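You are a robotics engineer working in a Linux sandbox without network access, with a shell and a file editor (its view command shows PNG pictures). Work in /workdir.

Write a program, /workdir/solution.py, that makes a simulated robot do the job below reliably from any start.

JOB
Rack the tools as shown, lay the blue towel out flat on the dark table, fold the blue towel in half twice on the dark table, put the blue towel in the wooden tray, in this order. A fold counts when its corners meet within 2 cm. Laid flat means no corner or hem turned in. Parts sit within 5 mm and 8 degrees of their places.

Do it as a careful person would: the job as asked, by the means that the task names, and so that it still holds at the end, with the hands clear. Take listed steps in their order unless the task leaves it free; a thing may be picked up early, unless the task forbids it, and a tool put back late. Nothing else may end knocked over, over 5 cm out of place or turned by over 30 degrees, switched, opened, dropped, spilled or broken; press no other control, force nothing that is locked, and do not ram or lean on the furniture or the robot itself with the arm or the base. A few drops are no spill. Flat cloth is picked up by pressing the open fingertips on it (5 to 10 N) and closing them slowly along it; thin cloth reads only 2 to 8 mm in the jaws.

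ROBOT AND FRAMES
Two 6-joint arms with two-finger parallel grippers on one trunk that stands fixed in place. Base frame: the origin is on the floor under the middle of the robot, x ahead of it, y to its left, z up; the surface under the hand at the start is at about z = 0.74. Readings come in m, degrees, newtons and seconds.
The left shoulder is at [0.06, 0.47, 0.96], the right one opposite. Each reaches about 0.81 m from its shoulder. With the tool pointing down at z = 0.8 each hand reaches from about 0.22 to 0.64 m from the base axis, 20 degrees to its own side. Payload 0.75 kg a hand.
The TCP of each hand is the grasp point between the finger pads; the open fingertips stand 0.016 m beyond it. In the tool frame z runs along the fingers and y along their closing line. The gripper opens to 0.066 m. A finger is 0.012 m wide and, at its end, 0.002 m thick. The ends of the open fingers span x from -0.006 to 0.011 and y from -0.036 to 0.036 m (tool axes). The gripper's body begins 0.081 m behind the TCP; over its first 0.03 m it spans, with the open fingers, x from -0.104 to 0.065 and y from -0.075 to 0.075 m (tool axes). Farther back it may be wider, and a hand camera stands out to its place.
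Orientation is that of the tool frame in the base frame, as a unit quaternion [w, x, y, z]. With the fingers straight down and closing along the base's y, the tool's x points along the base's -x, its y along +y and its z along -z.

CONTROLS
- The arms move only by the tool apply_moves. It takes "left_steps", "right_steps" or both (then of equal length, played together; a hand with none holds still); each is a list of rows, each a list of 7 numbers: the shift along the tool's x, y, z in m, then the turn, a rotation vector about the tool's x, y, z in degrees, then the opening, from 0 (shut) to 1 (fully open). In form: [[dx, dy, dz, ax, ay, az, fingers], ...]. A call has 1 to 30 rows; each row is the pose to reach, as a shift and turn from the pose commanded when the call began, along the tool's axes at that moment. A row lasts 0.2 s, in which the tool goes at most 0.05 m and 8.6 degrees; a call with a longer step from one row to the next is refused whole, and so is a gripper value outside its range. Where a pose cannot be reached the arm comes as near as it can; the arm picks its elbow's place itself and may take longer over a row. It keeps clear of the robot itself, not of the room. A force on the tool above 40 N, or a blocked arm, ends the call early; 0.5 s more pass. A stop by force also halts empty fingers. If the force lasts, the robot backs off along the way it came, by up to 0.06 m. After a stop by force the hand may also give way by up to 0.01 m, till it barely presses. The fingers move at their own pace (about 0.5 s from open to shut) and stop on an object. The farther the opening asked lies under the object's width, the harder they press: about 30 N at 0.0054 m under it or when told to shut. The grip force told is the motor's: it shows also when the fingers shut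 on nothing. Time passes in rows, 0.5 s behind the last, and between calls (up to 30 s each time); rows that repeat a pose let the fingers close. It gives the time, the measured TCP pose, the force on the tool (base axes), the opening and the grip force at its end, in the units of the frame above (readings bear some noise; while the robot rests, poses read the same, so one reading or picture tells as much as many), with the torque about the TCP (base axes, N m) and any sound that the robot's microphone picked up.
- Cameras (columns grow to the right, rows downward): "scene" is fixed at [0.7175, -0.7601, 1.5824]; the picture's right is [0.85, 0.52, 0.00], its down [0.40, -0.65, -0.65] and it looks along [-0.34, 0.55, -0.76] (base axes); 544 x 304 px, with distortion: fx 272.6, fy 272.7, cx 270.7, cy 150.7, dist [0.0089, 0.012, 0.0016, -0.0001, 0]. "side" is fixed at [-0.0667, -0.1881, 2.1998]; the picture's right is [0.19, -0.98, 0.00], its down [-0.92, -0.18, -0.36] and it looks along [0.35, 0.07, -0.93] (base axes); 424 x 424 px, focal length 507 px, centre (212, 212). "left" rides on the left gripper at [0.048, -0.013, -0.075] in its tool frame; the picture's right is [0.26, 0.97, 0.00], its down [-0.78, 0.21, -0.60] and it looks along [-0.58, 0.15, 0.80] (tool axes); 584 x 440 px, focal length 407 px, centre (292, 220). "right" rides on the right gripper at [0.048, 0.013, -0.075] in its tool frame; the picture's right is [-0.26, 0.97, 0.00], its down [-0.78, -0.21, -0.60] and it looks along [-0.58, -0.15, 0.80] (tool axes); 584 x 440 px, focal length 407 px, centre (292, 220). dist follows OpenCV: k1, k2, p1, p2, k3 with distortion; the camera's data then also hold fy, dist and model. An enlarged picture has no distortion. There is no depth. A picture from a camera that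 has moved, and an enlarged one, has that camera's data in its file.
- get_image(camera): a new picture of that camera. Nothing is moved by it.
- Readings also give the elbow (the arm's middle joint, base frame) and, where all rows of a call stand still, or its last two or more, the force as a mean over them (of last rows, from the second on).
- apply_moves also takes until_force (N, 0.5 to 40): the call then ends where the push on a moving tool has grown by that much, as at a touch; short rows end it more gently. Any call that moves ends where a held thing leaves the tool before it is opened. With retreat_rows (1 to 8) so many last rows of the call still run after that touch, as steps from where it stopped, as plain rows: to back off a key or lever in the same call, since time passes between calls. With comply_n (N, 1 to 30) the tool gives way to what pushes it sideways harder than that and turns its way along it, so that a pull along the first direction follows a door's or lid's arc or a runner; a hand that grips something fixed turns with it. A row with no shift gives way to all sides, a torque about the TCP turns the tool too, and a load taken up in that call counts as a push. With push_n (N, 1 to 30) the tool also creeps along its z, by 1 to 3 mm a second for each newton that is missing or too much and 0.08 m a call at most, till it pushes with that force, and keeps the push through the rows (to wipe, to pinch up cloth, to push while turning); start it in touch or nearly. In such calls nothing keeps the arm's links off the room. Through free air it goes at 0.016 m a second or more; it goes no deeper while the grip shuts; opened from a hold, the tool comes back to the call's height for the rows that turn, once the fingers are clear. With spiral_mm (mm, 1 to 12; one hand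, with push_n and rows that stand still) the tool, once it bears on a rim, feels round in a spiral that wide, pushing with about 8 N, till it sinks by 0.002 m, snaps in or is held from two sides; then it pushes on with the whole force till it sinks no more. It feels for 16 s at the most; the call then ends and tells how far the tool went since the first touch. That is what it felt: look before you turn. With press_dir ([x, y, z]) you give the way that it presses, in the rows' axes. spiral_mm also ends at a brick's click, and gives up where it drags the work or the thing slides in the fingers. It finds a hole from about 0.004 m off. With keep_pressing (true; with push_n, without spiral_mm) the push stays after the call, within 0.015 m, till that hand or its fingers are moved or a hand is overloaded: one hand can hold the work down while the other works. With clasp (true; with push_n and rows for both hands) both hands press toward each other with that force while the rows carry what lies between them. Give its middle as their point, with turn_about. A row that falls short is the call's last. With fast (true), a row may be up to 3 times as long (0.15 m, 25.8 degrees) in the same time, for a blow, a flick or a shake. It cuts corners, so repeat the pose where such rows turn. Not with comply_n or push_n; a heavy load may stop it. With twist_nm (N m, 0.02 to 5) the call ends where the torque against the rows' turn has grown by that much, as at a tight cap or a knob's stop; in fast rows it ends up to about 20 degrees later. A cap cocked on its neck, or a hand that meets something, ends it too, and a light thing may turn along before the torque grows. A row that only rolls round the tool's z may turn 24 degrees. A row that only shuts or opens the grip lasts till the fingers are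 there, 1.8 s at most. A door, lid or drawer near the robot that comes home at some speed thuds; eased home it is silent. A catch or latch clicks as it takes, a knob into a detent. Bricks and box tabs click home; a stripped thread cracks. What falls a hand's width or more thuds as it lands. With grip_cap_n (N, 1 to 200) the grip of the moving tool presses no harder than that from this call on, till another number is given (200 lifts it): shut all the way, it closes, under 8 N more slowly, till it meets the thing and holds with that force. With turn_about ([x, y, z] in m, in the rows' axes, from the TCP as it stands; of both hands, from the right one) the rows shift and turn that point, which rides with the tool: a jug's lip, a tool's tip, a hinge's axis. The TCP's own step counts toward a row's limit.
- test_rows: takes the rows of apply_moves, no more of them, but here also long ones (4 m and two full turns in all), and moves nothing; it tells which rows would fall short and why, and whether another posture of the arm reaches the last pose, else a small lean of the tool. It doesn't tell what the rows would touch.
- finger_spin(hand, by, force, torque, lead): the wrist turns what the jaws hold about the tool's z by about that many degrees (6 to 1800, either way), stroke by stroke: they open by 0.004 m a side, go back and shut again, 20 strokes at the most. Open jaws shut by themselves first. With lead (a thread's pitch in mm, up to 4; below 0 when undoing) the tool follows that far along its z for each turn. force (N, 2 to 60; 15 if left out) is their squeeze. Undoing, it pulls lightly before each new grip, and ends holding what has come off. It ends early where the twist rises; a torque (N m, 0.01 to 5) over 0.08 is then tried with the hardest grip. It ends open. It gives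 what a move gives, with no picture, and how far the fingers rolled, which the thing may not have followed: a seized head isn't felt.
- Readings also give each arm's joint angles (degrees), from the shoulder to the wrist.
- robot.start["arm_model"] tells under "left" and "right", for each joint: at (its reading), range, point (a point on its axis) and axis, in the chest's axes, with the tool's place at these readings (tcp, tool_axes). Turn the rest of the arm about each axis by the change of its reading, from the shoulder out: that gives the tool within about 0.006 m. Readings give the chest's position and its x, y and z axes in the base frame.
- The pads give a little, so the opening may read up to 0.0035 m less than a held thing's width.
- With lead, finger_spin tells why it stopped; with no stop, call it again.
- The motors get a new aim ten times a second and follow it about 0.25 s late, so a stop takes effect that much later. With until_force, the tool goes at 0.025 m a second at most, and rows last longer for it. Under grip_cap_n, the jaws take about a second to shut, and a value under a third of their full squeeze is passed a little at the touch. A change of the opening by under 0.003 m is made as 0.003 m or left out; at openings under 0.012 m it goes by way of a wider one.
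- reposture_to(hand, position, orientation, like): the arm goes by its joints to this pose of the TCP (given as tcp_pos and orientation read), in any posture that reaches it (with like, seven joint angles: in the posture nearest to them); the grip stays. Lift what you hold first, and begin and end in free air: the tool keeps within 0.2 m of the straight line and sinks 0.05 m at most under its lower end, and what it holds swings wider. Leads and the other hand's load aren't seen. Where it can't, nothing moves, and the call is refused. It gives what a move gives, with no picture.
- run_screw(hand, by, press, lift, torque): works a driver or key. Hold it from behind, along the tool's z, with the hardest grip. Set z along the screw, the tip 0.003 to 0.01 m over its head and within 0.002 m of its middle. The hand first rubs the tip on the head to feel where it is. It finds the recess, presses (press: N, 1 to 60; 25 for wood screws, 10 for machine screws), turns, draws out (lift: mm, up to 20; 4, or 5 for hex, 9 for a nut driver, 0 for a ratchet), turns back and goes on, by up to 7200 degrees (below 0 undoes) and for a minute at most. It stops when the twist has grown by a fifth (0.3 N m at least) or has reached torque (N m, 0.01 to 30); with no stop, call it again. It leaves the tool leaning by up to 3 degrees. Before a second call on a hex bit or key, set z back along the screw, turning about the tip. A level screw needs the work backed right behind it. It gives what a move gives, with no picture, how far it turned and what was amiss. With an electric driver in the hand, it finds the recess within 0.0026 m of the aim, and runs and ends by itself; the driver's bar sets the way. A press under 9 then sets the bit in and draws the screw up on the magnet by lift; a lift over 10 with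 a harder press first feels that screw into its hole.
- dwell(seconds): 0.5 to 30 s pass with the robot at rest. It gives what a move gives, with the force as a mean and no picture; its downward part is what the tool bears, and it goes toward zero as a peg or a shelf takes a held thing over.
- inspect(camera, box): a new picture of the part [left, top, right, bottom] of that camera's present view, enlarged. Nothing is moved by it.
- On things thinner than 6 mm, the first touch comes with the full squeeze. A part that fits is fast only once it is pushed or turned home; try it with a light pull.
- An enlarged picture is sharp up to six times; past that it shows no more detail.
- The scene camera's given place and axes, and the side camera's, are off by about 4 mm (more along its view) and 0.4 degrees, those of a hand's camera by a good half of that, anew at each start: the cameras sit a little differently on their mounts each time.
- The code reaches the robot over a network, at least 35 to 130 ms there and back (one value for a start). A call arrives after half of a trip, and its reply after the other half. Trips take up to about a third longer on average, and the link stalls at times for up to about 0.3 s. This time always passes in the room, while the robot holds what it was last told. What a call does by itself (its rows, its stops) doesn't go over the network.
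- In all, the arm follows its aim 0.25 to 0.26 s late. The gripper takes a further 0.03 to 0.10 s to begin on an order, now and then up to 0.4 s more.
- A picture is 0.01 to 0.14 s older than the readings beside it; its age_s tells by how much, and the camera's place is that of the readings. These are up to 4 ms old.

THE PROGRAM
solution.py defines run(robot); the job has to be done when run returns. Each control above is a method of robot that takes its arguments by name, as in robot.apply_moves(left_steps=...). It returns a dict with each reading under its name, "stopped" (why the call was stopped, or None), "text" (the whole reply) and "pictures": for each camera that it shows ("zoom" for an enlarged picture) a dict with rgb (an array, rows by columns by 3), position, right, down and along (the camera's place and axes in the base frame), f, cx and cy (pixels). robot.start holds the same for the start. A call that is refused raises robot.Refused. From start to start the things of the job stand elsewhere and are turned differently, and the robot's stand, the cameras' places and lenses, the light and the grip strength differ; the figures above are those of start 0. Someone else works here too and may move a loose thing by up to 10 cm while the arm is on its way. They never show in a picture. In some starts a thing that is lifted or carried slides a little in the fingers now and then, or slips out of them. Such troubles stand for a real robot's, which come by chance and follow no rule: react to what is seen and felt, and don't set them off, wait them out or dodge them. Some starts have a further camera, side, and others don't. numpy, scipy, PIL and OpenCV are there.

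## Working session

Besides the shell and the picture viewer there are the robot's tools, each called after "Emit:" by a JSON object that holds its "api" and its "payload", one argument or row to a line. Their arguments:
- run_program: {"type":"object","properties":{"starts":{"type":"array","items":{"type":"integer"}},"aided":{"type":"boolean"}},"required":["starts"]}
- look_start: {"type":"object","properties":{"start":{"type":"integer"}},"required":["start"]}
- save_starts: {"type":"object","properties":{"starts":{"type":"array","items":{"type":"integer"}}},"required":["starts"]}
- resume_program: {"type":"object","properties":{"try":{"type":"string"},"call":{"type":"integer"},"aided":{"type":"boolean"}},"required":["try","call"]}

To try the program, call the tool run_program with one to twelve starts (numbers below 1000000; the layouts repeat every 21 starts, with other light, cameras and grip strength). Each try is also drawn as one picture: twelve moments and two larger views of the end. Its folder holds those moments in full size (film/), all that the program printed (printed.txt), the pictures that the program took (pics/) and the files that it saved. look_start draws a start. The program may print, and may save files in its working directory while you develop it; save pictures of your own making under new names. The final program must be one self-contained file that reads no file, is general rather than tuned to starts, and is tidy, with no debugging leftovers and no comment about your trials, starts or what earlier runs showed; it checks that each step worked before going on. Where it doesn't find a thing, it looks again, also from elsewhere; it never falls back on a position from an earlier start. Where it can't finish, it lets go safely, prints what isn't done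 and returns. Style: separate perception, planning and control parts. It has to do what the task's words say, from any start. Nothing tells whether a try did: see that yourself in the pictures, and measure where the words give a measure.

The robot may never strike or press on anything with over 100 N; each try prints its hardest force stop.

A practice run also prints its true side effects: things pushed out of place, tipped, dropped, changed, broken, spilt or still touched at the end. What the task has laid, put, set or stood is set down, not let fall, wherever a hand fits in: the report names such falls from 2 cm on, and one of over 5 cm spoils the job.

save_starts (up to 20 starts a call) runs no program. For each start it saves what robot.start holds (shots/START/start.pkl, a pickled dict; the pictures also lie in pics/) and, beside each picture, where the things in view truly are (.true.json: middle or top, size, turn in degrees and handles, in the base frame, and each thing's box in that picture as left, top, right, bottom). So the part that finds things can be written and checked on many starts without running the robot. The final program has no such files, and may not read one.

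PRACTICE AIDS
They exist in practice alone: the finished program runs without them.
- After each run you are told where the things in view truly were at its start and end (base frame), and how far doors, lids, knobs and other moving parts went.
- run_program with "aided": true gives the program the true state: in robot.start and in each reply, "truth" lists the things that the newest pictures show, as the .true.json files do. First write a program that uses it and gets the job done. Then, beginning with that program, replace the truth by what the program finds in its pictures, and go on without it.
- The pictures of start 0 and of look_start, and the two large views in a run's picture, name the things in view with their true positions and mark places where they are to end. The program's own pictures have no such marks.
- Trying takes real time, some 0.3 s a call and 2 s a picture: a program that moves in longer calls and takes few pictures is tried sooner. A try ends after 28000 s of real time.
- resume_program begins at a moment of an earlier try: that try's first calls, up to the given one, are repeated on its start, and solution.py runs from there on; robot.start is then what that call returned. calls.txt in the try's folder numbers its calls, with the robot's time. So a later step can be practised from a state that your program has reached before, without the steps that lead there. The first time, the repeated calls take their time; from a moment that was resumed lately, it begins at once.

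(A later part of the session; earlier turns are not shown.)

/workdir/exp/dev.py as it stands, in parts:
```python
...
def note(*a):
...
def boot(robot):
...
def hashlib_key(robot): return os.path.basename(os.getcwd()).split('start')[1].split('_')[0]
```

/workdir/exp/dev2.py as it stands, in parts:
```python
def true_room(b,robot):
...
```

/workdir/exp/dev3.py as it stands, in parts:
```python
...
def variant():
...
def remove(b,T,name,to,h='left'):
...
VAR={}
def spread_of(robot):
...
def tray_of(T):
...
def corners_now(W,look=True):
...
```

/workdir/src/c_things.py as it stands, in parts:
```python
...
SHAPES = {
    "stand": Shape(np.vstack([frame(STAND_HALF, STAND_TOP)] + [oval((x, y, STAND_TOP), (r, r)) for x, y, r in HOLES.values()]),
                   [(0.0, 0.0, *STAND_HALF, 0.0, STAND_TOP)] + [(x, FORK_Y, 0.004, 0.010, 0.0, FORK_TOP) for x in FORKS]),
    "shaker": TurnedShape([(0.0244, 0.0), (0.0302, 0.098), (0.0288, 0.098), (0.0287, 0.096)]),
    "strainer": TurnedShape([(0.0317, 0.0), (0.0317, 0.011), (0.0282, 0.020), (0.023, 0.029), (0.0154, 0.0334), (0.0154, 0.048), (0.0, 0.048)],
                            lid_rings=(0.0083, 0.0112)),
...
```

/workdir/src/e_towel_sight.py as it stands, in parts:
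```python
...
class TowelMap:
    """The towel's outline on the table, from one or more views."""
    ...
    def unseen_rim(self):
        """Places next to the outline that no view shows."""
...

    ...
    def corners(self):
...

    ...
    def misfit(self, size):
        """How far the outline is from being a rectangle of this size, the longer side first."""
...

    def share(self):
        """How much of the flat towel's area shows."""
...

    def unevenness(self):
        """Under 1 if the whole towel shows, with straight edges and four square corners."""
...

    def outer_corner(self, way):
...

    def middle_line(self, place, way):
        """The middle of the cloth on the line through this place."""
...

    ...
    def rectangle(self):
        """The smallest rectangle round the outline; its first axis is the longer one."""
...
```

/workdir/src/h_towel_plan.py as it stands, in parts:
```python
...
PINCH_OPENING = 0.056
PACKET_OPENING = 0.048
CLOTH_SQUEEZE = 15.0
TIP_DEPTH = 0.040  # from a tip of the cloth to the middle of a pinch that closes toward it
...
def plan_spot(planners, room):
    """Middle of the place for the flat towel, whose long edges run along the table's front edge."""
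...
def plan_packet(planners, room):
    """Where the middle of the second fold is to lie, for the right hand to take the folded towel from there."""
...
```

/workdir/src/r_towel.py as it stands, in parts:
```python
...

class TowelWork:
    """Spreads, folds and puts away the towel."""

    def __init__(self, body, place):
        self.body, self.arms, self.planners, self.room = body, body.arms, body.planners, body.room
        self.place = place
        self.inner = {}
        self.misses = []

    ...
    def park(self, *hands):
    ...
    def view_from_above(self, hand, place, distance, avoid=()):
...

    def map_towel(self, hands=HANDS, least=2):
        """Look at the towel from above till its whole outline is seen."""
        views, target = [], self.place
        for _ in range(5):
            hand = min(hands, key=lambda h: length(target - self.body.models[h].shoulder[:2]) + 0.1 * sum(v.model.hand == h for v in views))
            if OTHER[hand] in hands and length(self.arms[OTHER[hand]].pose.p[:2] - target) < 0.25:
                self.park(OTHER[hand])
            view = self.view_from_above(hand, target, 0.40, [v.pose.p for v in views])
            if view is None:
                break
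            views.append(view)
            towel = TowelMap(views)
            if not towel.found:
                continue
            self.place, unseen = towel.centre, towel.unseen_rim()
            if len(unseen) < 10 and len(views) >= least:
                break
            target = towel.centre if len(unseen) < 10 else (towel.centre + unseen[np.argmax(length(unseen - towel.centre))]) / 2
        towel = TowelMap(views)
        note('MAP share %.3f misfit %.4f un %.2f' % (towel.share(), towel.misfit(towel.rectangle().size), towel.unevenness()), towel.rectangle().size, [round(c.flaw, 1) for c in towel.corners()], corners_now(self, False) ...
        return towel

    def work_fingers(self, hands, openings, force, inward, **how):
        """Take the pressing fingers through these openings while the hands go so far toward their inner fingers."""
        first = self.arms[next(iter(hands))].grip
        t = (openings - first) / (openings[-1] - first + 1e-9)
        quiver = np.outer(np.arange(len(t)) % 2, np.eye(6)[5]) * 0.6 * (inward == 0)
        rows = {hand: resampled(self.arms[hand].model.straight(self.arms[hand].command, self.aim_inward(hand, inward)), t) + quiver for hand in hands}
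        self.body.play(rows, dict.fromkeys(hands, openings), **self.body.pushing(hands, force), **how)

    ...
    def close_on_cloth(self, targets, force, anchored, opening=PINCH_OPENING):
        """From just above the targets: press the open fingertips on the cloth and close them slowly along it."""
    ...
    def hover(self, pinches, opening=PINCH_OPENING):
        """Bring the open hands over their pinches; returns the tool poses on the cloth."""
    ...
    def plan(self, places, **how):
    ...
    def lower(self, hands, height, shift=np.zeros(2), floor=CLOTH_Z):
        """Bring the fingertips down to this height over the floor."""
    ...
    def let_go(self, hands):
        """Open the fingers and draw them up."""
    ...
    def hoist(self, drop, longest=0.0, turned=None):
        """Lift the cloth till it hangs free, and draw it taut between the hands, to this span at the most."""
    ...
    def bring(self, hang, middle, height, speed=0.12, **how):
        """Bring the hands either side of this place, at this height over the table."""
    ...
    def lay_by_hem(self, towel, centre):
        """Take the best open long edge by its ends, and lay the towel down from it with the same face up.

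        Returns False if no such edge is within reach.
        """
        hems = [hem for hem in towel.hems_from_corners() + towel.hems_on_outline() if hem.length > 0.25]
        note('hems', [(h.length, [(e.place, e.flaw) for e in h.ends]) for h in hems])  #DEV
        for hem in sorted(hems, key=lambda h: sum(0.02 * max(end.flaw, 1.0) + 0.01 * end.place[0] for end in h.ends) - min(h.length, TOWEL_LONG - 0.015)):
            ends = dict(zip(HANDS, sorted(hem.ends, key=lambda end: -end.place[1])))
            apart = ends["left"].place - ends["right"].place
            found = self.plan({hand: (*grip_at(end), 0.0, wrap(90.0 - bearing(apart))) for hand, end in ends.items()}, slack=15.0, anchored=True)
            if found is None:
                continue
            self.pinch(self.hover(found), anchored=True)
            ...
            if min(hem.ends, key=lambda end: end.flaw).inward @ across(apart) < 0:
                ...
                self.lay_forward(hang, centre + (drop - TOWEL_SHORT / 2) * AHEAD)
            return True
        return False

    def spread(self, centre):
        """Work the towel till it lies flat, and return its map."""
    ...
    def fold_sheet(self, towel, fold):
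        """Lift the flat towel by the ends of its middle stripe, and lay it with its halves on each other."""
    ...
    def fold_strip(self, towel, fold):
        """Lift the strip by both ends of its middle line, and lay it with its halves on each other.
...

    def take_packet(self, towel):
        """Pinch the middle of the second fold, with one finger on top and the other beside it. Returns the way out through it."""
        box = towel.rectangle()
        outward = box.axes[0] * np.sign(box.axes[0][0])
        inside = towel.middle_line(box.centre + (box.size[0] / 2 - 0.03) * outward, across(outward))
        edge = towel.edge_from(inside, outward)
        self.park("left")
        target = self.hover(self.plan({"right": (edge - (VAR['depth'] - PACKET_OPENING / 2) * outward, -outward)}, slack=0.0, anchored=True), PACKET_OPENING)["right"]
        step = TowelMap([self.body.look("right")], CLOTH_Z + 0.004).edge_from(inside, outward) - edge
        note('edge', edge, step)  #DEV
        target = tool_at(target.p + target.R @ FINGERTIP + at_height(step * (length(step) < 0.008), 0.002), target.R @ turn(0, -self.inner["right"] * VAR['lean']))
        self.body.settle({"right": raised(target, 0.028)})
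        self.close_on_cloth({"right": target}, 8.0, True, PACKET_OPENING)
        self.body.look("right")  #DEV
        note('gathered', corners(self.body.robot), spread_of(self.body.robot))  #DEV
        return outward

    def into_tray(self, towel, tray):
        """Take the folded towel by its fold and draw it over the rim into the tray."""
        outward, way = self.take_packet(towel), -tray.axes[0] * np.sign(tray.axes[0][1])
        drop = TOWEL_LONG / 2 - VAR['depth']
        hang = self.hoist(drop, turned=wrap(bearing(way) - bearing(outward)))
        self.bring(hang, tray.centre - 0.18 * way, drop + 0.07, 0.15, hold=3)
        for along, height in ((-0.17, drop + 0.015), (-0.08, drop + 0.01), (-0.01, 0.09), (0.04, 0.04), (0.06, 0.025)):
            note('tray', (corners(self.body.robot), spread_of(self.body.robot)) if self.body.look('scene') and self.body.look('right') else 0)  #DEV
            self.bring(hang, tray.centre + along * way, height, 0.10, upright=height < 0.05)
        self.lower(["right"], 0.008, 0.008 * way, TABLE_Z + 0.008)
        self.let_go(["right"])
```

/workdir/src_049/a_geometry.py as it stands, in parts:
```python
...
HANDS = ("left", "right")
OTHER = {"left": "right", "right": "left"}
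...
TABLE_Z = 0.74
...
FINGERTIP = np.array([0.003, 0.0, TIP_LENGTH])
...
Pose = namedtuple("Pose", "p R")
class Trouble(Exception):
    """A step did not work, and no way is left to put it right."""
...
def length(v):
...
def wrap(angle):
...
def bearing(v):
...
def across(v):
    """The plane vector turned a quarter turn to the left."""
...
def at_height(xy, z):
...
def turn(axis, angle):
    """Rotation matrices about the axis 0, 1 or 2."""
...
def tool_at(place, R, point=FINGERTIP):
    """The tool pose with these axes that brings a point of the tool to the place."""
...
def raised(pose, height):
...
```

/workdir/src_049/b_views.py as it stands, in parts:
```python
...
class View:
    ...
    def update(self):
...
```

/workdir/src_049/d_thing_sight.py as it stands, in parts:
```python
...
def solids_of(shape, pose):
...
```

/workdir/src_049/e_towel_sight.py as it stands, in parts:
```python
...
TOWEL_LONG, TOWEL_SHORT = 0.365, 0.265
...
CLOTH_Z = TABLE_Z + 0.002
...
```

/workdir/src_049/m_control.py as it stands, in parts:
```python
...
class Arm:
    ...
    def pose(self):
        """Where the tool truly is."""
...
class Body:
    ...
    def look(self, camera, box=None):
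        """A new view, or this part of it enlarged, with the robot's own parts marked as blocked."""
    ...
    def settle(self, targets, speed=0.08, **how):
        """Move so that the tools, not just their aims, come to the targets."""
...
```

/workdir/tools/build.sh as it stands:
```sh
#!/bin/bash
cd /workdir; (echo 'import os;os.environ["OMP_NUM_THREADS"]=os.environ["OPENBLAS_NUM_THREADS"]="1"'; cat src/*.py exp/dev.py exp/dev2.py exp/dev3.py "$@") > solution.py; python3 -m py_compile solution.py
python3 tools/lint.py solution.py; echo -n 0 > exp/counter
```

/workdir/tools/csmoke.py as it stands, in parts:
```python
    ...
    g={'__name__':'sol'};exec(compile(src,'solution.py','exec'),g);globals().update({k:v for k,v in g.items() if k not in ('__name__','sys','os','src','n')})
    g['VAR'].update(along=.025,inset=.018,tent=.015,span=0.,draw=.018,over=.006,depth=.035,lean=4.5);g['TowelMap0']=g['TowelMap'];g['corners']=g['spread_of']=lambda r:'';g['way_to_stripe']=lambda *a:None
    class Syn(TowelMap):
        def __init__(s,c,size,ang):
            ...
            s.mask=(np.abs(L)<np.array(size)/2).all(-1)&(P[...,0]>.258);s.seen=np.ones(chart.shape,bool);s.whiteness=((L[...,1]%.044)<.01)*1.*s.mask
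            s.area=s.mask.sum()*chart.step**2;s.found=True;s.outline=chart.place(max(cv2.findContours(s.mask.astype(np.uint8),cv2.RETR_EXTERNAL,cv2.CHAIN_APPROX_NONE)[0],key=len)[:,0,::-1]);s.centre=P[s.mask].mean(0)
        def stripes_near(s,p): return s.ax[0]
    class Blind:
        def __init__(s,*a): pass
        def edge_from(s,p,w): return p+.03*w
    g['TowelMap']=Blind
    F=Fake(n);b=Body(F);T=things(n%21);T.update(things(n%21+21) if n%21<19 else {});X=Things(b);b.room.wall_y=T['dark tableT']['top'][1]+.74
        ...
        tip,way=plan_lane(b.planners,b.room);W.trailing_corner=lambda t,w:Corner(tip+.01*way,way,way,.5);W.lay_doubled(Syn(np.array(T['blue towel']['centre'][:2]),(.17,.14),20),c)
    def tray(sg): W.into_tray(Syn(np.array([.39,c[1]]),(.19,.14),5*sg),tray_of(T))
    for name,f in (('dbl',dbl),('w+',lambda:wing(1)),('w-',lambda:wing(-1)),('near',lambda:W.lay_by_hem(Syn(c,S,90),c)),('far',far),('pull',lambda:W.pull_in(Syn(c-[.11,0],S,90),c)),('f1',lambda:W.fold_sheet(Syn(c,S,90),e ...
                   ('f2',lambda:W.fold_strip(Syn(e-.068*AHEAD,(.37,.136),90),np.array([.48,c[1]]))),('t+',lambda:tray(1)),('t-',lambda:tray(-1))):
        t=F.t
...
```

```bash
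cd /workdir; cat > tools/ed.py <<'EOF'
def sub(path, old, new, count=1):
    s=open(path).read()
    assert old in s, (path, old[:60])
    open(path,'w').write(s.replace(old,new,count))
def between(path, a, b, new):
    s=open(path).read(); i=s.index(a); j=s.index(b,i) if b else len(s)
    open(path,'w').write(s[:i]+new+s[j:])
EOF
mv tools/ed.py tools/edit.py; PYTHONPATH=tools python3 - <<'EOF'
from edit import *
s=open('exp/dev.py').read()
i=s.rindex('    return T')
open('exp/dev.py','w').write(s[:i]+"    t=T['wooden tray'];b.room.solids['wooden tray']=solids_of(SHAPES['tray'],Pose(at_height(t['centre'],TABLE_Z),turn(2,t['yaw'])))\n"+s[i:])
P='src/r_towel.py'
between(P,'    def map_towel(','    def work_fingers(','''    def view_of_place(self, target, hands, views):
        """A view from above by the nearer hand, but rather by one that has taken few of these views."""
        hand = min(hands, key=lambda h: length(target - self.body.models[h].shoulder[:2]) + 0.1 * sum(v.model.hand == h for v in views))
        if OTHER[hand] in hands and length(self.arms[OTHER[hand]].pose.p[:2] - target) < 0.25:
            self.park(OTHER[hand])
        return self.view_from_above(hand, target, 0.40, [view.pose.p for view in views])

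    def map_towel(self, hands=HANDS, least=2):
        """Look at the towel from above till its whole outline is seen; if it is not at its last place, search the table."""
        for target in [self.place, *TOWEL_SEARCH]:
            view = self.view_of_place(target, hands, [])
            towel = view and TowelMap([view])
            if towel and towel.found:
                break
        else:
            raise Trouble("the towel is not found")
        while len(towel.views) < 5:
            unseen = towel.unseen_rim()
            if len(unseen) < 10 and len(towel.views) >= least:
                break
            target = towel.centre if len(unseen) < 10 else (towel.centre + unseen[np.argmax(length(unseen - towel.centre))]) / 2
            view = self.view_of_place(target, hands, towel.views)
            better = view and TowelMap(towel.views + [view])
            if not (better and better.found):
                break
            towel = better
        self.place = towel.centre
        note('MAP share %.3f misfit %.4f un %.2f' % (towel.share(), towel.misfit(towel.rectangle().size), towel.unevenness()), towel.rectangle().size, [round(c.flaw, 1) for c in towel.corners()], corners_now(self, False))  #DEV
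        return towel

''')
sub(P,'''class TowelWork:''','''TOWEL_SEARCH = np.array([(0.42, -0.10), (0.62, -0.35), (0.40, -0.45), (0.62, 0.0), (0.42, 0.25), (0.65, -0.60)])


class TowelWork:''')
between(P,'    def take_packet(',None,'''    def take_packet(self, towel):
        """Pinch the middle of the second fold, with one finger on top and the other beside it. Returns the way out through it."""
        box = towel.rectangle()
        outward = box.axes[0] * np.sign(box.axes[0][0])
        inside = towel.middle_line(box.centre + (box.size[0] / 2 - 0.03) * outward, across(outward))
        edge = towel.edge_from(inside, outward)
        self.park("left")
        target = self.hover(self.plan({"right": (edge - (PACKET_DEPTH - PACKET_OPENING / 2) * outward, -outward)}, slack=0.0, anchored=True), PACKET_OPENING)["right"]
        step = TowelMap([self.body.look("right")], CLOTH_Z + 0.004).edge_from(inside, outward) - edge
        note('edge', edge, step)  #DEV
        target = tool_at(target.p + target.R @ FINGERTIP + at_height(step * (length(step) < 0.012), 0.002), target.R @ turn(0, -self.inner["right"] * 4.5))
        self.body.settle({"right": raised(target, 0.028)})
        self.close_on_cloth({"right": target}, 8.0, True, PACKET_OPENING)
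        self.body.look("right")  #DEV
        note('gathered', corners(self.body.robot), spread_of(self.body.robot))  #DEV
        return outward

    def into_tray(self, towel, tray):
        """Take the folded towel by its fold and draw it over the rim into the tray."""
        outward, way = self.take_packet(towel), -tray.axes[0] * np.sign(tray.axes[0][1])
        hang = self.hoist(TOWEL_LONG / 2 - 0.01, turned=wrap(bearing(way) - bearing(outward)))
        self.bring(hang, tray.centre - 0.17 * way, hang.drop + 0.07, 0.15, hold=3)
        for along, height in VAR['tray']:
            note('tray', corners_now(self), spread_of(self.body.robot))  #DEV
            self.bring(hang, tray.centre + along * way, height, 0.10, upright=height < 0.05)
        self.lower(["right"], 0.008, 0.008 * way, TABLE_Z + 0.008)
        note('tray', corners_now(self), spread_of(self.body.robot))  #DEV
        self.let_go(["right"])

''')
sub('src/h_towel_plan.py','PACKET_OPENING = 0.048\n','PACKET_OPENING, PACKET_DEPTH = 0.048, 0.033\n')
EOF
cat > exp/cl9.py <<'EOF'
TMAX=450
def main(robot):
    b,_=boot(robot);T=true_room(b,robot);W=TowelWork(b,np.array(T['blue towel']['centre'][:2]))
    if int(hashlib_key(robot))%21==14: remove(b,T,'shaker cap',np.array([.5,.52]))
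    centre=plan_spot(b.planners,b.room);note('spot',centre);m=W.spread(centre)
    globals()["TMAX"]=max(robot.t+170,520);note('FLAT');v=variant()
    VAR.update(inset=.018,tent=.015,draw=.018,over=.006,span=0.,tray=((-.16,.20),(-.08,.195),(-.01,.11),(.04,.04),(.06,.025)))
    VAR.update([{},dict(draw=.010),dict(draw=.010,tent=.025,inset=.012)][v%3]);note(VAR)
    W.fold_sheet(m,np.array([.445,centre[1]]));W.place=np.array([.38,centre[1]]);m=W.map_towel();note('FOLD1',spread_of(robot))
    c=plan_packet(b.planners,b.room);W.fold_strip(m,c);W.place=c-[.10,0];m=W.map_towel();note('FOLD2',spread_of(robot))
    t=tray_of(T);W.into_tray(m,t);W.place=t.centre;W.map_towel(['right']);note('TRAY',spread_of(robot))
EOF
PYTHONPATH=tools python3 - <<'EOF'
from edit import *
P='tools/csmoke.py'
sub(P,"depth=.035,lean=4.5)","tray=((-.16,.20),(-.08,.195),(-.01,.11),(.04,.04),(.06,.025)))")
sub(P,"g['corners']=g['spread_of']=lambda r:''","g['corners']=g['spread_of']=g['corners_now']=lambda *r:''")
sub(P,"        def edge_from(s,p,w): return p+.03*w\n","        found=True\n        def edge_from(s,p,w): return p+.03*w\n        def outer_corner(s,w): return np.array([.47,c[1]+w[1]*.185])\n")
sub(P,"np.array([.48,c[1]]))","pk)")
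sub(P,"Syn(np.array([.39,c[1]]),(.19,.14),5*sg)","Syn(pk-[.095,0],(.19,.14),5*sg)")
EOF
tools/build.sh exp/cl9.py; cd tools; time ONLY="near far pull f2 t+ t-" python3 csmoke.py 2>&1 | cut -c1-260
```

```text
Traceback (most recent call last):
  File "/workdir/tools/csmoke.py", line 47, in <module>
    try: W.park(*HANDS);GAP[0]=1;r=f();out.append('%s %.0f gap %.0f%s'%(name,F.t-t,GAP[0]*1e3,' FALSE' if r is False else ''))
                                   ~^^
  File "/workdir/tools/csmoke.py", line 44, in <lambda>
    ('f2',lambda:W.fold_strip(Syn(e-.068*AHEAD,(.37,.136),90),pk)),('t+',lambda:tray(1)),('t-',lambda:tray(-1))):
                                                                                ~~~~^^^
  File "/workdir/tools/csmoke.py", line 42, in tray
    def tray(sg): W.into_tray(Syn(pk-[.095,0],(.19,.14),5*sg),tray_of(T))
                  ~~~~~~~~~~~^^^^^^^^^^^^^^^^^^^^^^^^^^^^^^^^^^^^^^^^^^^^
  File "solution.py", line 2548, in into_tray
    outward, way = self.take_packet(towel), -tray.axes[0] * np.sign(tray.axes[0][1])
                   ~~~~~~~~~~~~~~~~^^^^^^^
  File "solution.py", line 2536, in take_packet
    target = self.hover(self.plan({"right": (edge - (VAR['depth'] - PACKET_OPENING / 2) * outward, -outward)}, slack=0.0, anchored=True), PACKET_OPENING)["right"]
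                                                     ~~~^^^^^^^^^
KeyError: 'depth'
Traceback (most recent call last):
  File "/workdir/tools/csmoke.py", line 47, in <module>
    try: W.park(*HANDS);GAP[0]=1;r=f();out.append('%s %.0f gap %.0f%s'%(name,F.t-t,GAP[0]*1e3,' FALSE' if r is False else ''))
                                   ~^^
  File "/workdir/tools/csmoke.py", line 44, in <lambda>
    ('f2',lambda:W.fold_strip(Syn(e-.068*AHEAD,(.37,.136),90),pk)),('t+',lambda:tray(1)),('t-',lambda:tray(-1))):
                                                                                                      ~~~~^^^^
  File "/workdir/tools/csmoke.py", line 42, in tray
    def tray(sg): W.into_tray(Syn(pk-[.095,0],(.19,.14),5*sg),tray_of(T))
                  ~~~~~~~~~~~^^^^^^^^^^^^^^^^^^^^^^^^^^^^^^^^^^^^^^^^^^^^
  File "solution.py", line 2548, in into_tray
    outward, way = self.take_packet(towel), -tray.axes[0] * np.sign(tray.axes[0][1])
                   ~~~~~~~~~~~~~~~~^^^^^^^
  File "solution.py", line 2536, in take_packet
    target = self.hover(self.plan({"right": (edge - (VAR['depth'] - PACKET_OPENING / 2) * outward, -outward)}, slack=0.0, anchored=True), PACKET_OPENING)["right"]
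                                                     ~~~^^^^^^^^^
KeyError: 'depth'
0 [ 0.415 -0.09 ] crowd 0.00 [ 0.48 -0.08] near 58 gap 75 far 32 gap 89 pull 16 gap 126 f2 43 gap -2 t+ KeyError('depth')@['tray', 'into_tray', 'take_packet'] t- KeyError('depth')@['tray', 'into_tray', 'take_packet'] []
Traceback (most recent call last):
  File "/workdir/tools/csmoke.py", line 47, in <module>
    try: W.park(*HANDS);GAP[0]=1;r=f();out.append('%s %.0f gap %.0f%s'%(name,F.t-t,GAP[0]*1e3,' FALSE' if r is False else ''))
                                   ~^^
  File "/workdir/tools/csmoke.py", line 44, in <lambda>
    ('f2',lambda:W.fold_strip(Syn(e-.068*AHEAD,(.37,.136),90),pk)),('t+',lambda:tray(1)),('t-',lambda:tray(-1))):
                                                                                ~~~~^^^
  File "/workdir/tools/csmoke.py", line 42, in tray
    def tray(sg): W.into_tray(Syn(pk-[.095,0],(.19,.14),5*sg),tray_of(T))
                  ~~~~~~~~~~~^^^^^^^^^^^^^^^^^^^^^^^^^^^^^^^^^^^^^^^^^^^^
  File "solution.py", line 2548, in into_tray
    outward, way = self.take_packet(towel), -tray.axes[0] * np.sign(tray.axes[0][1])
                   ~~~~~~~~~~~~~~~~^^^^^^^
  File "solution.py", line 2536, in take_packet
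    target = self.hover(self.plan({"right": (edge - (VAR['depth'] - PACKET_OPENING / 2) * outward, -outward)}, slack=0.0, anchored=True), PACKET_OPENING)["right"]
                                                     ~~~^^^^^^^^^
KeyError: 'depth'
Traceback (most recent call last):
  File "/workdir/tools/csmoke.py", line 47, in <module>
    try: W.park(*HANDS);GAP[0]=1;r=f();out.append('%s %.0f gap %.0f%s'%(name,F.t-t,GAP[0]*1e3,' FALSE' if r is False else ''))
                                   ~^^
  File "/workdir/tools/csmoke.py", line 44, in <lambda>
    ('f2',lambda:W.fold_strip(Syn(e-.068*AHEAD,(.37,.136),90),pk)),('t+',lambda:tray(1)),('t-',lambda:tray(-1))):
                                                                                                      ~~~~^^^^
  File "/workdir/tools/csmoke.py", line 42, in tray
    def tray(sg): W.into_tray(Syn(pk-[.095,0],(.19,.14),5*sg),tray_of(T))
                  ~~~~~~~~~~~^^^^^^^^^^^^^^^^^^^^^^^^^^^^^^^^^^^^^^^^^^^^
  File "solution.py", line 2548, in into_tray
    outward, way = self.take_packet(towel), -tray.axes[0] * np.sign(tray.axes[0][1])
                   ~~~~~~~~~~~~~~~~^^^^^^^
  File "solution.py", line 2536, in take_packet
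    target = self.hover(self.plan({"right": (edge - (VAR['depth'] - PACKET_OPENING / 2) * outward, -outward)}, slack=0.0, anchored=True), PACKET_OPENING)["right"]
                                                     ~~~^^^^^^^^^
KeyError: 'depth'
1 [ 0.415 -0.055] crowd 1.38 [ 0.48 -0.08] near 57 gap 67 far 32 gap 79 pull 16 gap 113 f2 43 gap -2 t+ KeyError('depth')@['tray', 'into_tray', 'take_packet'] t- KeyError('depth')@['tray', 'into_tray', 'take_packet'] []
Traceback (most recent call last):
  File "/workdir/tools/csmoke.py", line 47, in <module>
    try: W.park(*HANDS);GAP[0]=1;r=f();out.append('%s %.0f gap %.0f%s'%(name,F.t-t,GAP[0]*1e3,' FALSE' if r is False else ''))
                                   ~^^
  File "/workdir/tools/csmoke.py", line 44, in <lambda>
    ('f2',lambda:W.fold_strip(Syn(e-.068*AHEAD,(.37,.136),90),pk)),('t+',lambda:tray(1)),('t-',lambda:tray(-1))):
                                                                                ~~~~^^^
  File "/workdir/tools/csmoke.py", line 42, in tray
    def tray(sg): W.into_tray(Syn(pk-[.095,0],(.19,.14),5*sg),tray_of(T))
                  ~~~~~~~~~~~^^^^^^^^^^^^^^^^^^^^^^^^^^^^^^^^^^^^^^^^^^^^
  File "solution.py", line 2548, in into_tray
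    outward, way = self.take_packet(towel), -tray.axes[0] * np.sign(tray.axes[0][1])
                   ~~~~~~~~~~~~~~~~^^^^^^^
  File "solution.py", line 2536, in take_packet
    target = self.hover(self.plan({"right": (edge - (VAR['depth'] - PACKET_OPENING / 2) * outward, -outward)}, slack=0.0, anchored=True), PACKET_OPENING)["right"]
                                                     ~~~^^^^^^^^^
KeyError: 'depth'
Traceback (most recent call last):
  File "/workdir/tools/csmoke.py", line 47, in <module>
    try: W.park(*HANDS);GAP[0]=1;r=f();out.append('%s %.0f gap %.0f%s'%(name,F.t-t,GAP[0]*1e3,' FALSE' if r is False else ''))
                                   ~^^
  File "/workdir/tools/csmoke.py", line 44, in <lambda>
    ('f2',lambda:W.fold_strip(Syn(e-.068*AHEAD,(.37,.136),90),pk)),('t+',lambda:tray(1)),('t-',lambda:tray(-1))):
                                                                                                      ~~~~^^^^
  File "/workdir/tools/csmoke.py", line 42, in tray
    def tray(sg): W.into_tray(Syn(pk-[.095,0],(.19,.14),5*sg),tray_of(T))
                  ~~~~~~~~~~~^^^^^^^^^^^^^^^^^^^^^^^^^^^^^^^^^^^^^^^^^^^^
  File "solution.py", line 2548, in into_tray
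    outward, way = self.take_packet(towel), -tray.axes[0] * np.sign(tray.axes[0][1])
                   ~~~~~~~~~~~~~~~~^^^^^^^
  File "solution.py", line 2536, in take_packet
    target = self.hover(self.plan({"right": (edge - (VAR['depth'] - PACKET_OPENING / 2) * outward, -outward)}, slack=0.0, anchored=True), PACKET_OPENING)["right"]
                                                     ~~~^^^^^^^^^
KeyError: 'depth'
2 [ 0.415 -0.09 ] crowd 0.00 [ 0.48 -0.08] near 58 gap 75 far 33 gap 95 pull 16 gap 126 f2 43 gap -2 t+ KeyError('depth')@['tray', 'into_tray', 'take_packet'] t- KeyError('depth')@['tray', 'into_tray', 'take_packet'] []
Traceback (most recent call last):
  File "/workdir/tools/csmoke.py", line 47, in <module>
    try: W.park(*HANDS);GAP[0]=1;r=f();out.append('%s %.0f gap %.0f%s'%(name,F.t-t,GAP[0]*1e3,' FALSE' if r is False else ''))
                                   ~^^
  File "/workdir/tools/csmoke.py", line 44, in <lambda>
    ('f2',lambda:W.fold_strip(Syn(e-.068*AHEAD,(.37,.136),90),pk)),('t+',lambda:tray(1)),('t-',lambda:tray(-1))):
                                                                                ~~~~^^^
  File "/workdir/tools/csmoke.py", line 42, in tray
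    def tray(sg): W.into_tray(Syn(pk-[.095,0],(.19,.14),5*sg),tray_of(T))
                  ~~~~~~~~~~~^^^^^^^^^^^^^^^^^^^^^^^^^^^^^^^^^^^^^^^^^^^^
  File "solution.py", line 2548, in into_tray
    outward, way = self.take_packet(towel), -tray.axes[0] * np.sign(tray.axes[0][1])
                   ~~~~~~~~~~~~~~~~^^^^^^^
  File "solution.py", line 2536, in take_packet
    target = self.hover(self.plan({"right": (edge - (VAR['depth'] - PACKET_OPENING / 2) * outward, -outward)}, slack=0.0, anchored=True), PACKET_OPENING)["right"]
                                                     ~~~^^^^^^^^^
KeyError: 'depth'
Traceback (most recent call last):
  File "/workdir/tools/csmoke.py", line 47, in <module>
    try: W.park(*HANDS);GAP[0]=1;r=f();out.append('%s %.0f gap %.0f%s'%(name,F.t-t,GAP[0]*1e3,' FALSE' if r is False else ''))
                                   ~^^
  File "/workdir/tools/csmoke.py", line 44, in <lambda>
    ('f2',lambda:W.fold_strip(Syn(e-.068*AHEAD,(.37,.136),90),pk)),('t+',lambda:tray(1)),('t-',lambda:tray(-1))):
                                                                                                      ~~~~^^^^
  File "/workdir/tools/csmoke.py", line 42, in tray
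    def tray(sg): W.into_tray(Syn(pk-[.095,0],(.19,.14),5*sg),tray_of(T))
                  ~~~~~~~~~~~^^^^^^^^^^^^^^^^^^^^^^^^^^^^^^^^^^^^^^^^^^^^
  File "solution.py", line 2548, in into_tray
    outward, way = self.take_packet(towel), -tray.axes[0] * np.sign(tray.axes[0][1])
                   ~~~~~~~~~~~~~~~~^^^^^^^
  File "solution.py", line 2536, in take_packet
    target = self.hover(self.plan({"right": (edge - (VAR['depth'] - PACKET_OPENING / 2) * outward, -outward)}, slack=0.0, anchored=True), PACKET_OPENING)["right"]
                                                     ~~~^^^^^^^^^
KeyError: 'depth'
3 [0.415 0.055] crowd 0.19 [ 0.48 -0.03] near 58 gap 76 far 32 gap 79 pull 16 gap 125 f2 43 gap -6 t+ KeyError('depth')@['tray', 'into_tray', 'take_packet'] t- KeyError('depth')@['tray', 'into_tray', 'take_packet'] []
Traceback (most recent call last):
  File "/workdir/tools/csmoke.py", line 47, in <module>
    try: W.park(*HANDS);GAP[0]=1;r=f();out.append('%s %.0f gap %.0f%s'%(name,F.t-t,GAP[0]*1e3,' FALSE' if r is False else ''))
                                   ~^^
  File "/workdir/tools/csmoke.py", line 44, in <lambda>
    ('f2',lambda:W.fold_strip(Syn(e-.068*AHEAD,(.37,.136),90),pk)),('t+',lambda:tray(1)),('t-',lambda:tray(-1))):
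                                                                                ~~~~^^^
  File "/workdir/tools/csmoke.py", line 42, in tray
    def tray(sg): W.into_tray(Syn(pk-[.095,0],(.19,.14),5*sg),tray_of(T))
                  ~~~~~~~~~~~^^^^^^^^^^^^^^^^^^^^^^^^^^^^^^^^^^^^^^^^^^^^
  File "solution.py", line 2548, in into_tray
    outward, way = self.take_packet(towel), -tray.axes[0] * np.sign(tray.axes[0][1])
                   ~~~~~~~~~~~~~~~~^^^^^^^
  File "solution.py", line 2536, in take_packet
    target = self.hover(self.plan({"right": (edge - (VAR['depth'] - PACKET_OPENING / 2) * outward, -outward)}, slack=0.0, anchored=True), PACKET_OPENING)["right"]
                                                     ~~~^^^^^^^^^
KeyError: 'depth'
Traceback (most recent call last):
  File "/workdir/tools/csmoke.py", line 47, in <module>
    try: W.park(*HANDS);GAP[0]=1;r=f();out.append('%s %.0f gap %.0f%s'%(name,F.t-t,GAP[0]*1e3,' FALSE' if r is False else ''))
                                   ~^^
  File "/workdir/tools/csmoke.py", line 44, in <lambda>
    ('f2',lambda:W.fold_strip(Syn(e-.068*AHEAD,(.37,.136),90),pk)),('t+',lambda:tray(1)),('t-',lambda:tray(-1))):
                                                                                                      ~~~~^^^^
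  File "/workdir/tools/csmoke.py", line 42, in tray
    def tray(sg): W.into_tray(Syn(pk-[.095,0],(.19,.14),5*sg),tray_of(T))
                  ~~~~~~~~~~~^^^^^^^^^^^^^^^^^^^^^^^^^^^^^^^^^^^^^^^^^^^^
  File "solution.py", line 2548, in into_tray
    outward, way = self.take_packet(towel), -tray.axes[0] * np.sign(tray.axes[0][1])
                   ~~~~~~~~~~~~~~~~^^^^^^^
  File "solution.py", line 2536, in take_packet
    target = self.hover(self.plan({"right": (edge - (VAR['depth'] - PACKET_OPENING / 2) * outward, -outward)}, slack=0.0, anchored=True), PACKET_OPENING)["right"]
                                                     ~~~^^^^^^^^^
KeyError: 'depth'
4 [0.415 0.06 ] crowd 0.00 [ 0.48 -0.03] near 58 gap 76 far 32 gap 94 pull 16 gap 125 f2 43 gap -7 t+ KeyError('depth')@['tray', 'into_tray', 'take_packet'] t- KeyError('depth')@['tray', 'into_tray', 'take_packet'] []
Traceback (most recent call last):
  File "/workdir/tools/csmoke.py", line 47, in <module>
    try: W.park(*HANDS);GAP[0]=1;r=f();out.append('%s %.0f gap %.0f%s'%(name,F.t-t,GAP[0]*1e3,' FALSE' if r is False else ''))
                                   ~^^
  File "/workdir/tools/csmoke.py", line 44, in <lambda>
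    ('f2',lambda:W.fold_strip(Syn(e-.068*AHEAD,(.37,.136),90),pk)),('t+',lambda:tray(1)),('t-',lambda:tray(-1))):
                                                                                ~~~~^^^
  File "/workdir/tools/csmoke.py", line 42, in tray
    def tray(sg): W.into_tray(Syn(pk-[.095,0],(.19,.14),5*sg),tray_of(T))
                  ~~~~~~~~~~~^^^^^^^^^^^^^^^^^^^^^^^^^^^^^^^^^^^^^^^^^^^^
  File "solution.py", line 2548, in into_tray
    outward, way = self.take_packet(towel), -tray.axes[0] * np.sign(tray.axes[0][1])
                   ~~~~~~~~~~~~~~~~^^^^^^^
  File "solution.py", line 2536, in take_packet
    target = self.hover(self.plan({"right": (edge - (VAR['depth'] - PACKET_OPENING / 2) * outward, -outward)}, slack=0.0, anchored=True), PACKET_OPENING)["right"]
                                                     ~~~^^^^^^^^^
KeyError: 'depth'
Traceback (most recent call last):
  File "/workdir/tools/csmoke.py", line 47, in <module>
    try: W.park(*HANDS);GAP[0]=1;r=f();out.append('%s %.0f gap %.0f%s'%(name,F.t-t,GAP[0]*1e3,' FALSE' if r is False else ''))
                                   ~^^
  File "/workdir/tools/csmoke.py", line 44, in <lambda>
    ('f2',lambda:W.fold_strip(Syn(e-.068*AHEAD,(.37,.136),90),pk)),('t+',lambda:tray(1)),('t-',lambda:tray(-1))):
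                                                                                                      ~~~~^^^^
  File "/workdir/tools/csmoke.py", line 42, in tray
    def tray(sg): W.into_tray(Syn(pk-[.095,0],(.19,.14),5*sg),tray_of(T))
                  ~~~~~~~~~~~^^^^^^^^^^^^^^^^^^^^^^^^^^^^^^^^^^^^^^^^^^^^
< truncated lines 203-537 >
...acket(towel), -tray.axes[0] * np.sign(tray.axes[0][1])
                   ~~~~~~~~~~~~~~~~^^^^^^^
  File "solution.py", line 2536, in take_packet
    target = self.hover(self.plan({"right": (edge - (VAR['depth'] - PACKET_OPENING / 2) * outward, -outward)}, slack=0.0, anchored=True), PACKET_OPENING)["right"]
                                                     ~~~^^^^^^^^^
KeyError: 'depth'
Traceback (most recent call last):
  File "/workdir/tools/csmoke.py", line 47, in <module>
    try: W.park(*HANDS);GAP[0]=1;r=f();out.append('%s %.0f gap %.0f%s'%(name,F.t-t,GAP[0]*1e3,' FALSE' if r is False else ''))
                                   ~^^
  File "/workdir/tools/csmoke.py", line 44, in <lambda>
    ('f2',lambda:W.fold_strip(Syn(e-.068*AHEAD,(.37,.136),90),pk)),('t+',lambda:tray(1)),('t-',lambda:tray(-1))):
                                                                                                      ~~~~^^^^
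  File "/workdir/tools/csmoke.py", line 42, in tray
    def tray(sg): W.into_tray(Syn(pk-[.095,0],(.19,.14),5*sg),tray_of(T))
                  ~~~~~~~~~~~^^^^^^^^^^^^^^^^^^^^^^^^^^^^^^^^^^^^^^^^^^^^
  File "solution.py", line 2548, in into_tray
    outward, way = self.take_packet(towel), -tray.axes[0] * np.sign(tray.axes[0][1])
                   ~~~~~~~~~~~~~~~~^^^^^^^
  File "solution.py", line 2536, in take_packet
    target = self.hover(self.plan({"right": (edge - (VAR['depth'] - PACKET_OPENING / 2) * outward, -outward)}, slack=0.0, anchored=True), PACKET_OPENING)["right"]
                                                     ~~~^^^^^^^^^
KeyError: 'depth'
15 [0.415 0.005] crowd 0.00 [ 0.48 -0.08] near 58 gap 78 far 32 gap 80 pull 15 gap 126 f2 41 gap -10 t+ KeyError('depth')@['tray', 'into_tray', 'take_packet'] t- KeyError('depth')@['tray', 'into_tray', 'take_packet'] []
Traceback (most recent call last):
  File "/workdir/tools/csmoke.py", line 47, in <module>
    try: W.park(*HANDS);GAP[0]=1;r=f();out.append('%s %.0f gap %.0f%s'%(name,F.t-t,GAP[0]*1e3,' FALSE' if r is False else ''))
                                   ~^^
  File "/workdir/tools/csmoke.py", line 44, in <lambda>
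    ('f2',lambda:W.fold_strip(Syn(e-.068*AHEAD,(.37,.136),90),pk)),('t+',lambda:tray(1)),('t-',lambda:tray(-1))):
                                                                                ~~~~^^^
  File "/workdir/tools/csmoke.py", line 42, in tray
    def tray(sg): W.into_tray(Syn(pk-[.095,0],(.19,.14),5*sg),tray_of(T))
                  ~~~~~~~~~~~^^^^^^^^^^^^^^^^^^^^^^^^^^^^^^^^^^^^^^^^^^^^
  File "solution.py", line 2548, in into_tray
    outward, way = self.take_packet(towel), -tray.axes[0] * np.sign(tray.axes[0][1])
                   ~~~~~~~~~~~~~~~~^^^^^^^
  File "solution.py", line 2536, in take_packet
    target = self.hover(self.plan({"right": (edge - (VAR['depth'] - PACKET_OPENING / 2) * outward, -outward)}, slack=0.0, anchored=True), PACKET_OPENING)["right"]
                                                     ~~~^^^^^^^^^
KeyError: 'depth'
Traceback (most recent call last):
  File "/workdir/tools/csmoke.py", line 47, in <module>
    try: W.park(*HANDS);GAP[0]=1;r=f();out.append('%s %.0f gap %.0f%s'%(name,F.t-t,GAP[0]*1e3,' FALSE' if r is False else ''))
                                   ~^^
  File "/workdir/tools/csmoke.py", line 44, in <lambda>
    ('f2',lambda:W.fold_strip(Syn(e-.068*AHEAD,(.37,.136),90),pk)),('t+',lambda:tray(1)),('t-',lambda:tray(-1))):
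                                                                                                      ~~~~^^^^
  File "/workdir/tools/csmoke.py", line 42, in tray
    def tray(sg): W.into_tray(Syn(pk-[.095,0],(.19,.14),5*sg),tray_of(T))
                  ~~~~~~~~~~~^^^^^^^^^^^^^^^^^^^^^^^^^^^^^^^^^^^^^^^^^^^^
  File "solution.py", line 2548, in into_tray
    outward, way = self.take_packet(towel), -tray.axes[0] * np.sign(tray.axes[0][1])
                   ~~~~~~~~~~~~~~~~^^^^^^^
  File "solution.py", line 2536, in take_packet
    target = self.hover(self.plan({"right": (edge - (VAR['depth'] - PACKET_OPENING / 2) * outward, -outward)}, slack=0.0, anchored=True), PACKET_OPENING)["right"]
                                                     ~~~^^^^^^^^^
KeyError: 'depth'
16 [ 0.415 -0.095] crowd 0.00 [ 0.48 -0.08] near 58 gap 75 far 32 gap 93 pull 16 gap 126 f2 42 gap 9 t+ KeyError('depth')@['tray', 'into_tray', 'take_packet'] t- KeyError('depth')@['tray', 'into_tray', 'take_packet'] []
Traceback (most recent call last):
  File "/workdir/tools/csmoke.py", line 47, in <module>
    try: W.park(*HANDS);GAP[0]=1;r=f();out.append('%s %.0f gap %.0f%s'%(name,F.t-t,GAP[0]*1e3,' FALSE' if r is False else ''))
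                                   ~^^
  File "/workdir/tools/csmoke.py", line 44, in <lambda>
    ('f2',lambda:W.fold_strip(Syn(e-.068*AHEAD,(.37,.136),90),pk)),('t+',lambda:tray(1)),('t-',lambda:tray(-1))):
                                                                                ~~~~^^^
  File "/workdir/tools/csmoke.py", line 42, in tray
    def tray(sg): W.into_tray(Syn(pk-[.095,0],(.19,.14),5*sg),tray_of(T))
                  ~~~~~~~~~~~^^^^^^^^^^^^^^^^^^^^^^^^^^^^^^^^^^^^^^^^^^^^
  File "solution.py", line 2548, in into_tray
    outward, way = self.take_packet(towel), -tray.axes[0] * np.sign(tray.axes[0][1])
                   ~~~~~~~~~~~~~~~~^^^^^^^
  File "solution.py", line 2536, in take_packet
    target = self.hover(self.plan({"right": (edge - (VAR['depth'] - PACKET_OPENING / 2) * outward, -outward)}, slack=0.0, anchored=True), PACKET_OPENING)["right"]
                                                     ~~~^^^^^^^^^
KeyError: 'depth'
Traceback (most recent call last):
  File "/workdir/tools/csmoke.py", line 47, in <module>
    try: W.park(*HANDS);GAP[0]=1;r=f();out.append('%s %.0f gap %.0f%s'%(name,F.t-t,GAP[0]*1e3,' FALSE' if r is False else ''))
                                   ~^^
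  File "/workdir/tools/csmoke.py", line 44, in <lambda>
    ('f2',lambda:W.fold_strip(Syn(e-.068*AHEAD,(.37,.136),90),pk)),('t+',lambda:tray(1)),('t-',lambda:tray(-1))):
                                                                                                      ~~~~^^^^
  File "/workdir/tools/csmoke.py", line 42, in tray
    def tray(sg): W.into_tray(Syn(pk-[.095,0],(.19,.14),5*sg),tray_of(T))
                  ~~~~~~~~~~~^^^^^^^^^^^^^^^^^^^^^^^^^^^^^^^^^^^^^^^^^^^^
  File "solution.py", line 2548, in into_tray
    outward, way = self.take_packet(towel), -tray.axes[0] * np.sign(tray.axes[0][1])
                   ~~~~~~~~~~~~~~~~^^^^^^^
  File "solution.py", line 2536, in take_packet
    target = self.hover(self.plan({"right": (edge - (VAR['depth'] - PACKET_OPENING / 2) * outward, -outward)}, slack=0.0, anchored=True), PACKET_OPENING)["right"]
                                                     ~~~^^^^^^^^^
KeyError: 'depth'
17 [ 0.415 -0.005] crowd 0.00 [ 0.48 -0.08] near 58 gap 76 far 32 gap 70 pull 15 gap 125 f2 41 gap -2 t+ KeyError('depth')@['tray', 'into_tray', 'take_packet'] t- KeyError('depth')@['tray', 'into_tray', 'take_packet'] []
Traceback (most recent call last):
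  File "/workdir/tools/csmoke.py", line 47, in <module>
    try: W.park(*HANDS);GAP[0]=1;r=f();out.append('%s %.0f gap %.0f%s'%(name,F.t-t,GAP[0]*1e3,' FALSE' if r is False else ''))
                                   ~^^
  File "/workdir/tools/csmoke.py", line 44, in <lambda>
    ('f2',lambda:W.fold_strip(Syn(e-.068*AHEAD,(.37,.136),90),pk)),('t+',lambda:tray(1)),('t-',lambda:tray(-1))):
                                                                                ~~~~^^^
  File "/workdir/tools/csmoke.py", line 42, in tray
    def tray(sg): W.into_tray(Syn(pk-[.095,0],(.19,.14),5*sg),tray_of(T))
                  ~~~~~~~~~~~^^^^^^^^^^^^^^^^^^^^^^^^^^^^^^^^^^^^^^^^^^^^
  File "solution.py", line 2548, in into_tray
    outward, way = self.take_packet(towel), -tray.axes[0] * np.sign(tray.axes[0][1])
                   ~~~~~~~~~~~~~~~~^^^^^^^
  File "solution.py", line 2536, in take_packet
    target = self.hover(self.plan({"right": (edge - (VAR['depth'] - PACKET_OPENING / 2) * outward, -outward)}, slack=0.0, anchored=True), PACKET_OPENING)["right"]
                                                     ~~~^^^^^^^^^
KeyError: 'depth'
Traceback (most recent call last):
  File "/workdir/tools/csmoke.py", line 47, in <module>
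    try: W.park(*HANDS);GAP[0]=1;r=f();out.append('%s %.0f gap %.0f%s'%(name,F.t-t,GAP[0]*1e3,' FALSE' if r is False else ''))
                                   ~^^
  File "/workdir/tools/csmoke.py", line 44, in <lambda>
    ('f2',lambda:W.fold_strip(Syn(e-.068*AHEAD,(.37,.136),90),pk)),('t+',lambda:tray(1)),('t-',lambda:tray(-1))):
                                                                                                      ~~~~^^^^
  File "/workdir/tools/csmoke.py", line 42, in tray
    def tray(sg): W.into_tray(Syn(pk-[.095,0],(.19,.14),5*sg),tray_of(T))
                  ~~~~~~~~~~~^^^^^^^^^^^^^^^^^^^^^^^^^^^^^^^^^^^^^^^^^^^^
  File "solution.py", line 2548, in into_tray
    outward, way = self.take_packet(towel), -tray.axes[0] * np.sign(tray.axes[0][1])
                   ~~~~~~~~~~~~~~~~^^^^^^^
  File "solution.py", line 2536, in take_packet
    target = self.hover(self.plan({"right": (edge - (VAR['depth'] - PACKET_OPENING / 2) * outward, -outward)}, slack=0.0, anchored=True), PACKET_OPENING)["right"]
                                                     ~~~^^^^^^^^^
KeyError: 'depth'
18 [ 0.415 -0.01 ] crowd 0.00 [ 0.48 -0.08] near 57 gap 78 far 32 gap 71 pull 15 gap 126 f2 41 gap -2 t+ KeyError('depth')@['tray', 'into_tray', 'take_packet'] t- KeyError('depth')@['tray', 'into_tray', 'take_packet'] []
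Traceback (most recent call last):
  File "/workdir/tools/csmoke.py", line 47, in <module>
    try: W.park(*HANDS);GAP[0]=1;r=f();out.append('%s %.0f gap %.0f%s'%(name,F.t-t,GAP[0]*1e3,' FALSE' if r is False else ''))
                                   ~^^
  File "/workdir/tools/csmoke.py", line 44, in <lambda>
    ('f2',lambda:W.fold_strip(Syn(e-.068*AHEAD,(.37,.136),90),pk)),('t+',lambda:tray(1)),('t-',lambda:tray(-1))):
                                                                                ~~~~^^^
  File "/workdir/tools/csmoke.py", line 42, in tray
    def tray(sg): W.into_tray(Syn(pk-[.095,0],(.19,.14),5*sg),tray_of(T))
                  ~~~~~~~~~~~^^^^^^^^^^^^^^^^^^^^^^^^^^^^^^^^^^^^^^^^^^^^
  File "solution.py", line 2548, in into_tray
    outward, way = self.take_packet(towel), -tray.axes[0] * np.sign(tray.axes[0][1])
                   ~~~~~~~~~~~~~~~~^^^^^^^
  File "solution.py", line 2536, in take_packet
    target = self.hover(self.plan({"right": (edge - (VAR['depth'] - PACKET_OPENING / 2) * outward, -outward)}, slack=0.0, anchored=True), PACKET_OPENING)["right"]
                                                     ~~~^^^^^^^^^
KeyError: 'depth'
Traceback (most recent call last):
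  File "/workdir/tools/csmoke.py", line 47, in <module>
    try: W.park(*HANDS);GAP[0]=1;r=f();out.append('%s %.0f gap %.0f%s'%(name,F.t-t,GAP[0]*1e3,' FALSE' if r is False else ''))
                                   ~^^
  File "/workdir/tools/csmoke.py", line 44, in <lambda>
    ('f2',lambda:W.fold_strip(Syn(e-.068*AHEAD,(.37,.136),90),pk)),('t+',lambda:tray(1)),('t-',lambda:tray(-1))):
                                                                                                      ~~~~^^^^
  File "/workdir/tools/csmoke.py", line 42, in tray
    def tray(sg): W.into_tray(Syn(pk-[.095,0],(.19,.14),5*sg),tray_of(T))
                  ~~~~~~~~~~~^^^^^^^^^^^^^^^^^^^^^^^^^^^^^^^^^^^^^^^^^^^^
  File "solution.py", line 2548, in into_tray
    outward, way = self.take_packet(towel), -tray.axes[0] * np.sign(tray.axes[0][1])
                   ~~~~~~~~~~~~~~~~^^^^^^^
  File "solution.py", line 2536, in take_packet
    target = self.hover(self.plan({"right": (edge - (VAR['depth'] - PACKET_OPENING / 2) * outward, -outward)}, slack=0.0, anchored=True), PACKET_OPENING)["right"]
                                                     ~~~^^^^^^^^^
KeyError: 'depth'
19 [ 0.415 -0.075] crowd 0.00 [ 0.48 -0.08] near 58 gap 76 far 32 gap 94 pull 16 gap 125 f2 43 gap -1 t+ KeyError('depth')@['tray', 'into_tray', 'take_packet'] t- KeyError('depth')@['tray', 'into_tray', 'take_packet'] []
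Traceback (most recent call last):
  File "/workdir/tools/csmoke.py", line 47, in <module>
    try: W.park(*HANDS);GAP[0]=1;r=f();out.append('%s %.0f gap %.0f%s'%(name,F.t-t,GAP[0]*1e3,' FALSE' if r is False else ''))
                                   ~^^
  File "/workdir/tools/csmoke.py", line 44, in <lambda>
    ('f2',lambda:W.fold_strip(Syn(e-.068*AHEAD,(.37,.136),90),pk)),('t+',lambda:tray(1)),('t-',lambda:tray(-1))):
                                                                                ~~~~^^^
  File "/workdir/tools/csmoke.py", line 42, in tray
    def tray(sg): W.into_tray(Syn(pk-[.095,0],(.19,.14),5*sg),tray_of(T))
                  ~~~~~~~~~~~^^^^^^^^^^^^^^^^^^^^^^^^^^^^^^^^^^^^^^^^^^^^
  File "solution.py", line 2548, in into_tray
    outward, way = self.take_packet(towel), -tray.axes[0] * np.sign(tray.axes[0][1])
                   ~~~~~~~~~~~~~~~~^^^^^^^
  File "solution.py", line 2536, in take_packet
    target = self.hover(self.plan({"right": (edge - (VAR['depth'] - PACKET_OPENING / 2) * outward, -outward)}, slack=0.0, anchored=True), PACKET_OPENING)["right"]
                                                     ~~~^^^^^^^^^
KeyError: 'depth'
Traceback (most recent call last):
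  File "/workdir/tools/csmoke.py", line 47, in <module>
    try: W.park(*HANDS);GAP[0]=1;r=f();out.append('%s %.0f gap %.0f%s'%(name,F.t-t,GAP[0]*1e3,' FALSE' if r is False else ''))
                                   ~^^
  File "/workdir/tools/csmoke.py", line 44, in <lambda>
    ('f2',lambda:W.fold_strip(Syn(e-.068*AHEAD,(.37,.136),90),pk)),('t+',lambda:tray(1)),('t-',lambda:tray(-1))):
                                                                                                      ~~~~^^^^
  File "/workdir/tools/csmoke.py", line 42, in tray
    def tray(sg): W.into_tray(Syn(pk-[.095,0],(.19,.14),5*sg),tray_of(T))
                  ~~~~~~~~~~~^^^^^^^^^^^^^^^^^^^^^^^^^^^^^^^^^^^^^^^^^^^^
  File "solution.py", line 2548, in into_tray
    outward, way = self.take_packet(towel), -tray.axes[0] * np.sign(tray.axes[0][1])
                   ~~~~~~~~~~~~~~~~^^^^^^^
  File "solution.py", line 2536, in take_packet
    target = self.hover(self.plan({"right": (edge - (VAR['depth'] - PACKET_OPENING / 2) * outward, -outward)}, slack=0.0, anchored=True), PACKET_OPENING)["right"]
                                                     ~~~^^^^^^^^^
KeyError: 'depth'
20 [0.415 0.01 ] crowd 0.00 [ 0.48 -0.08] near 57 gap 76 far 32 gap 70 pull 15 gap 125 f2 41 gap -16 t+ KeyError('depth')@['tray', 'into_tray', 'take_packet'] t- KeyError('depth')@['tray', 'into_tray', 'take_packet'] []Traceback (most recent call last):
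  File "<stdin>", line 3, in <module>
ValueError: substring not found

real	0m31.596s
user	0m31.198s
sys	0m0.365s
```

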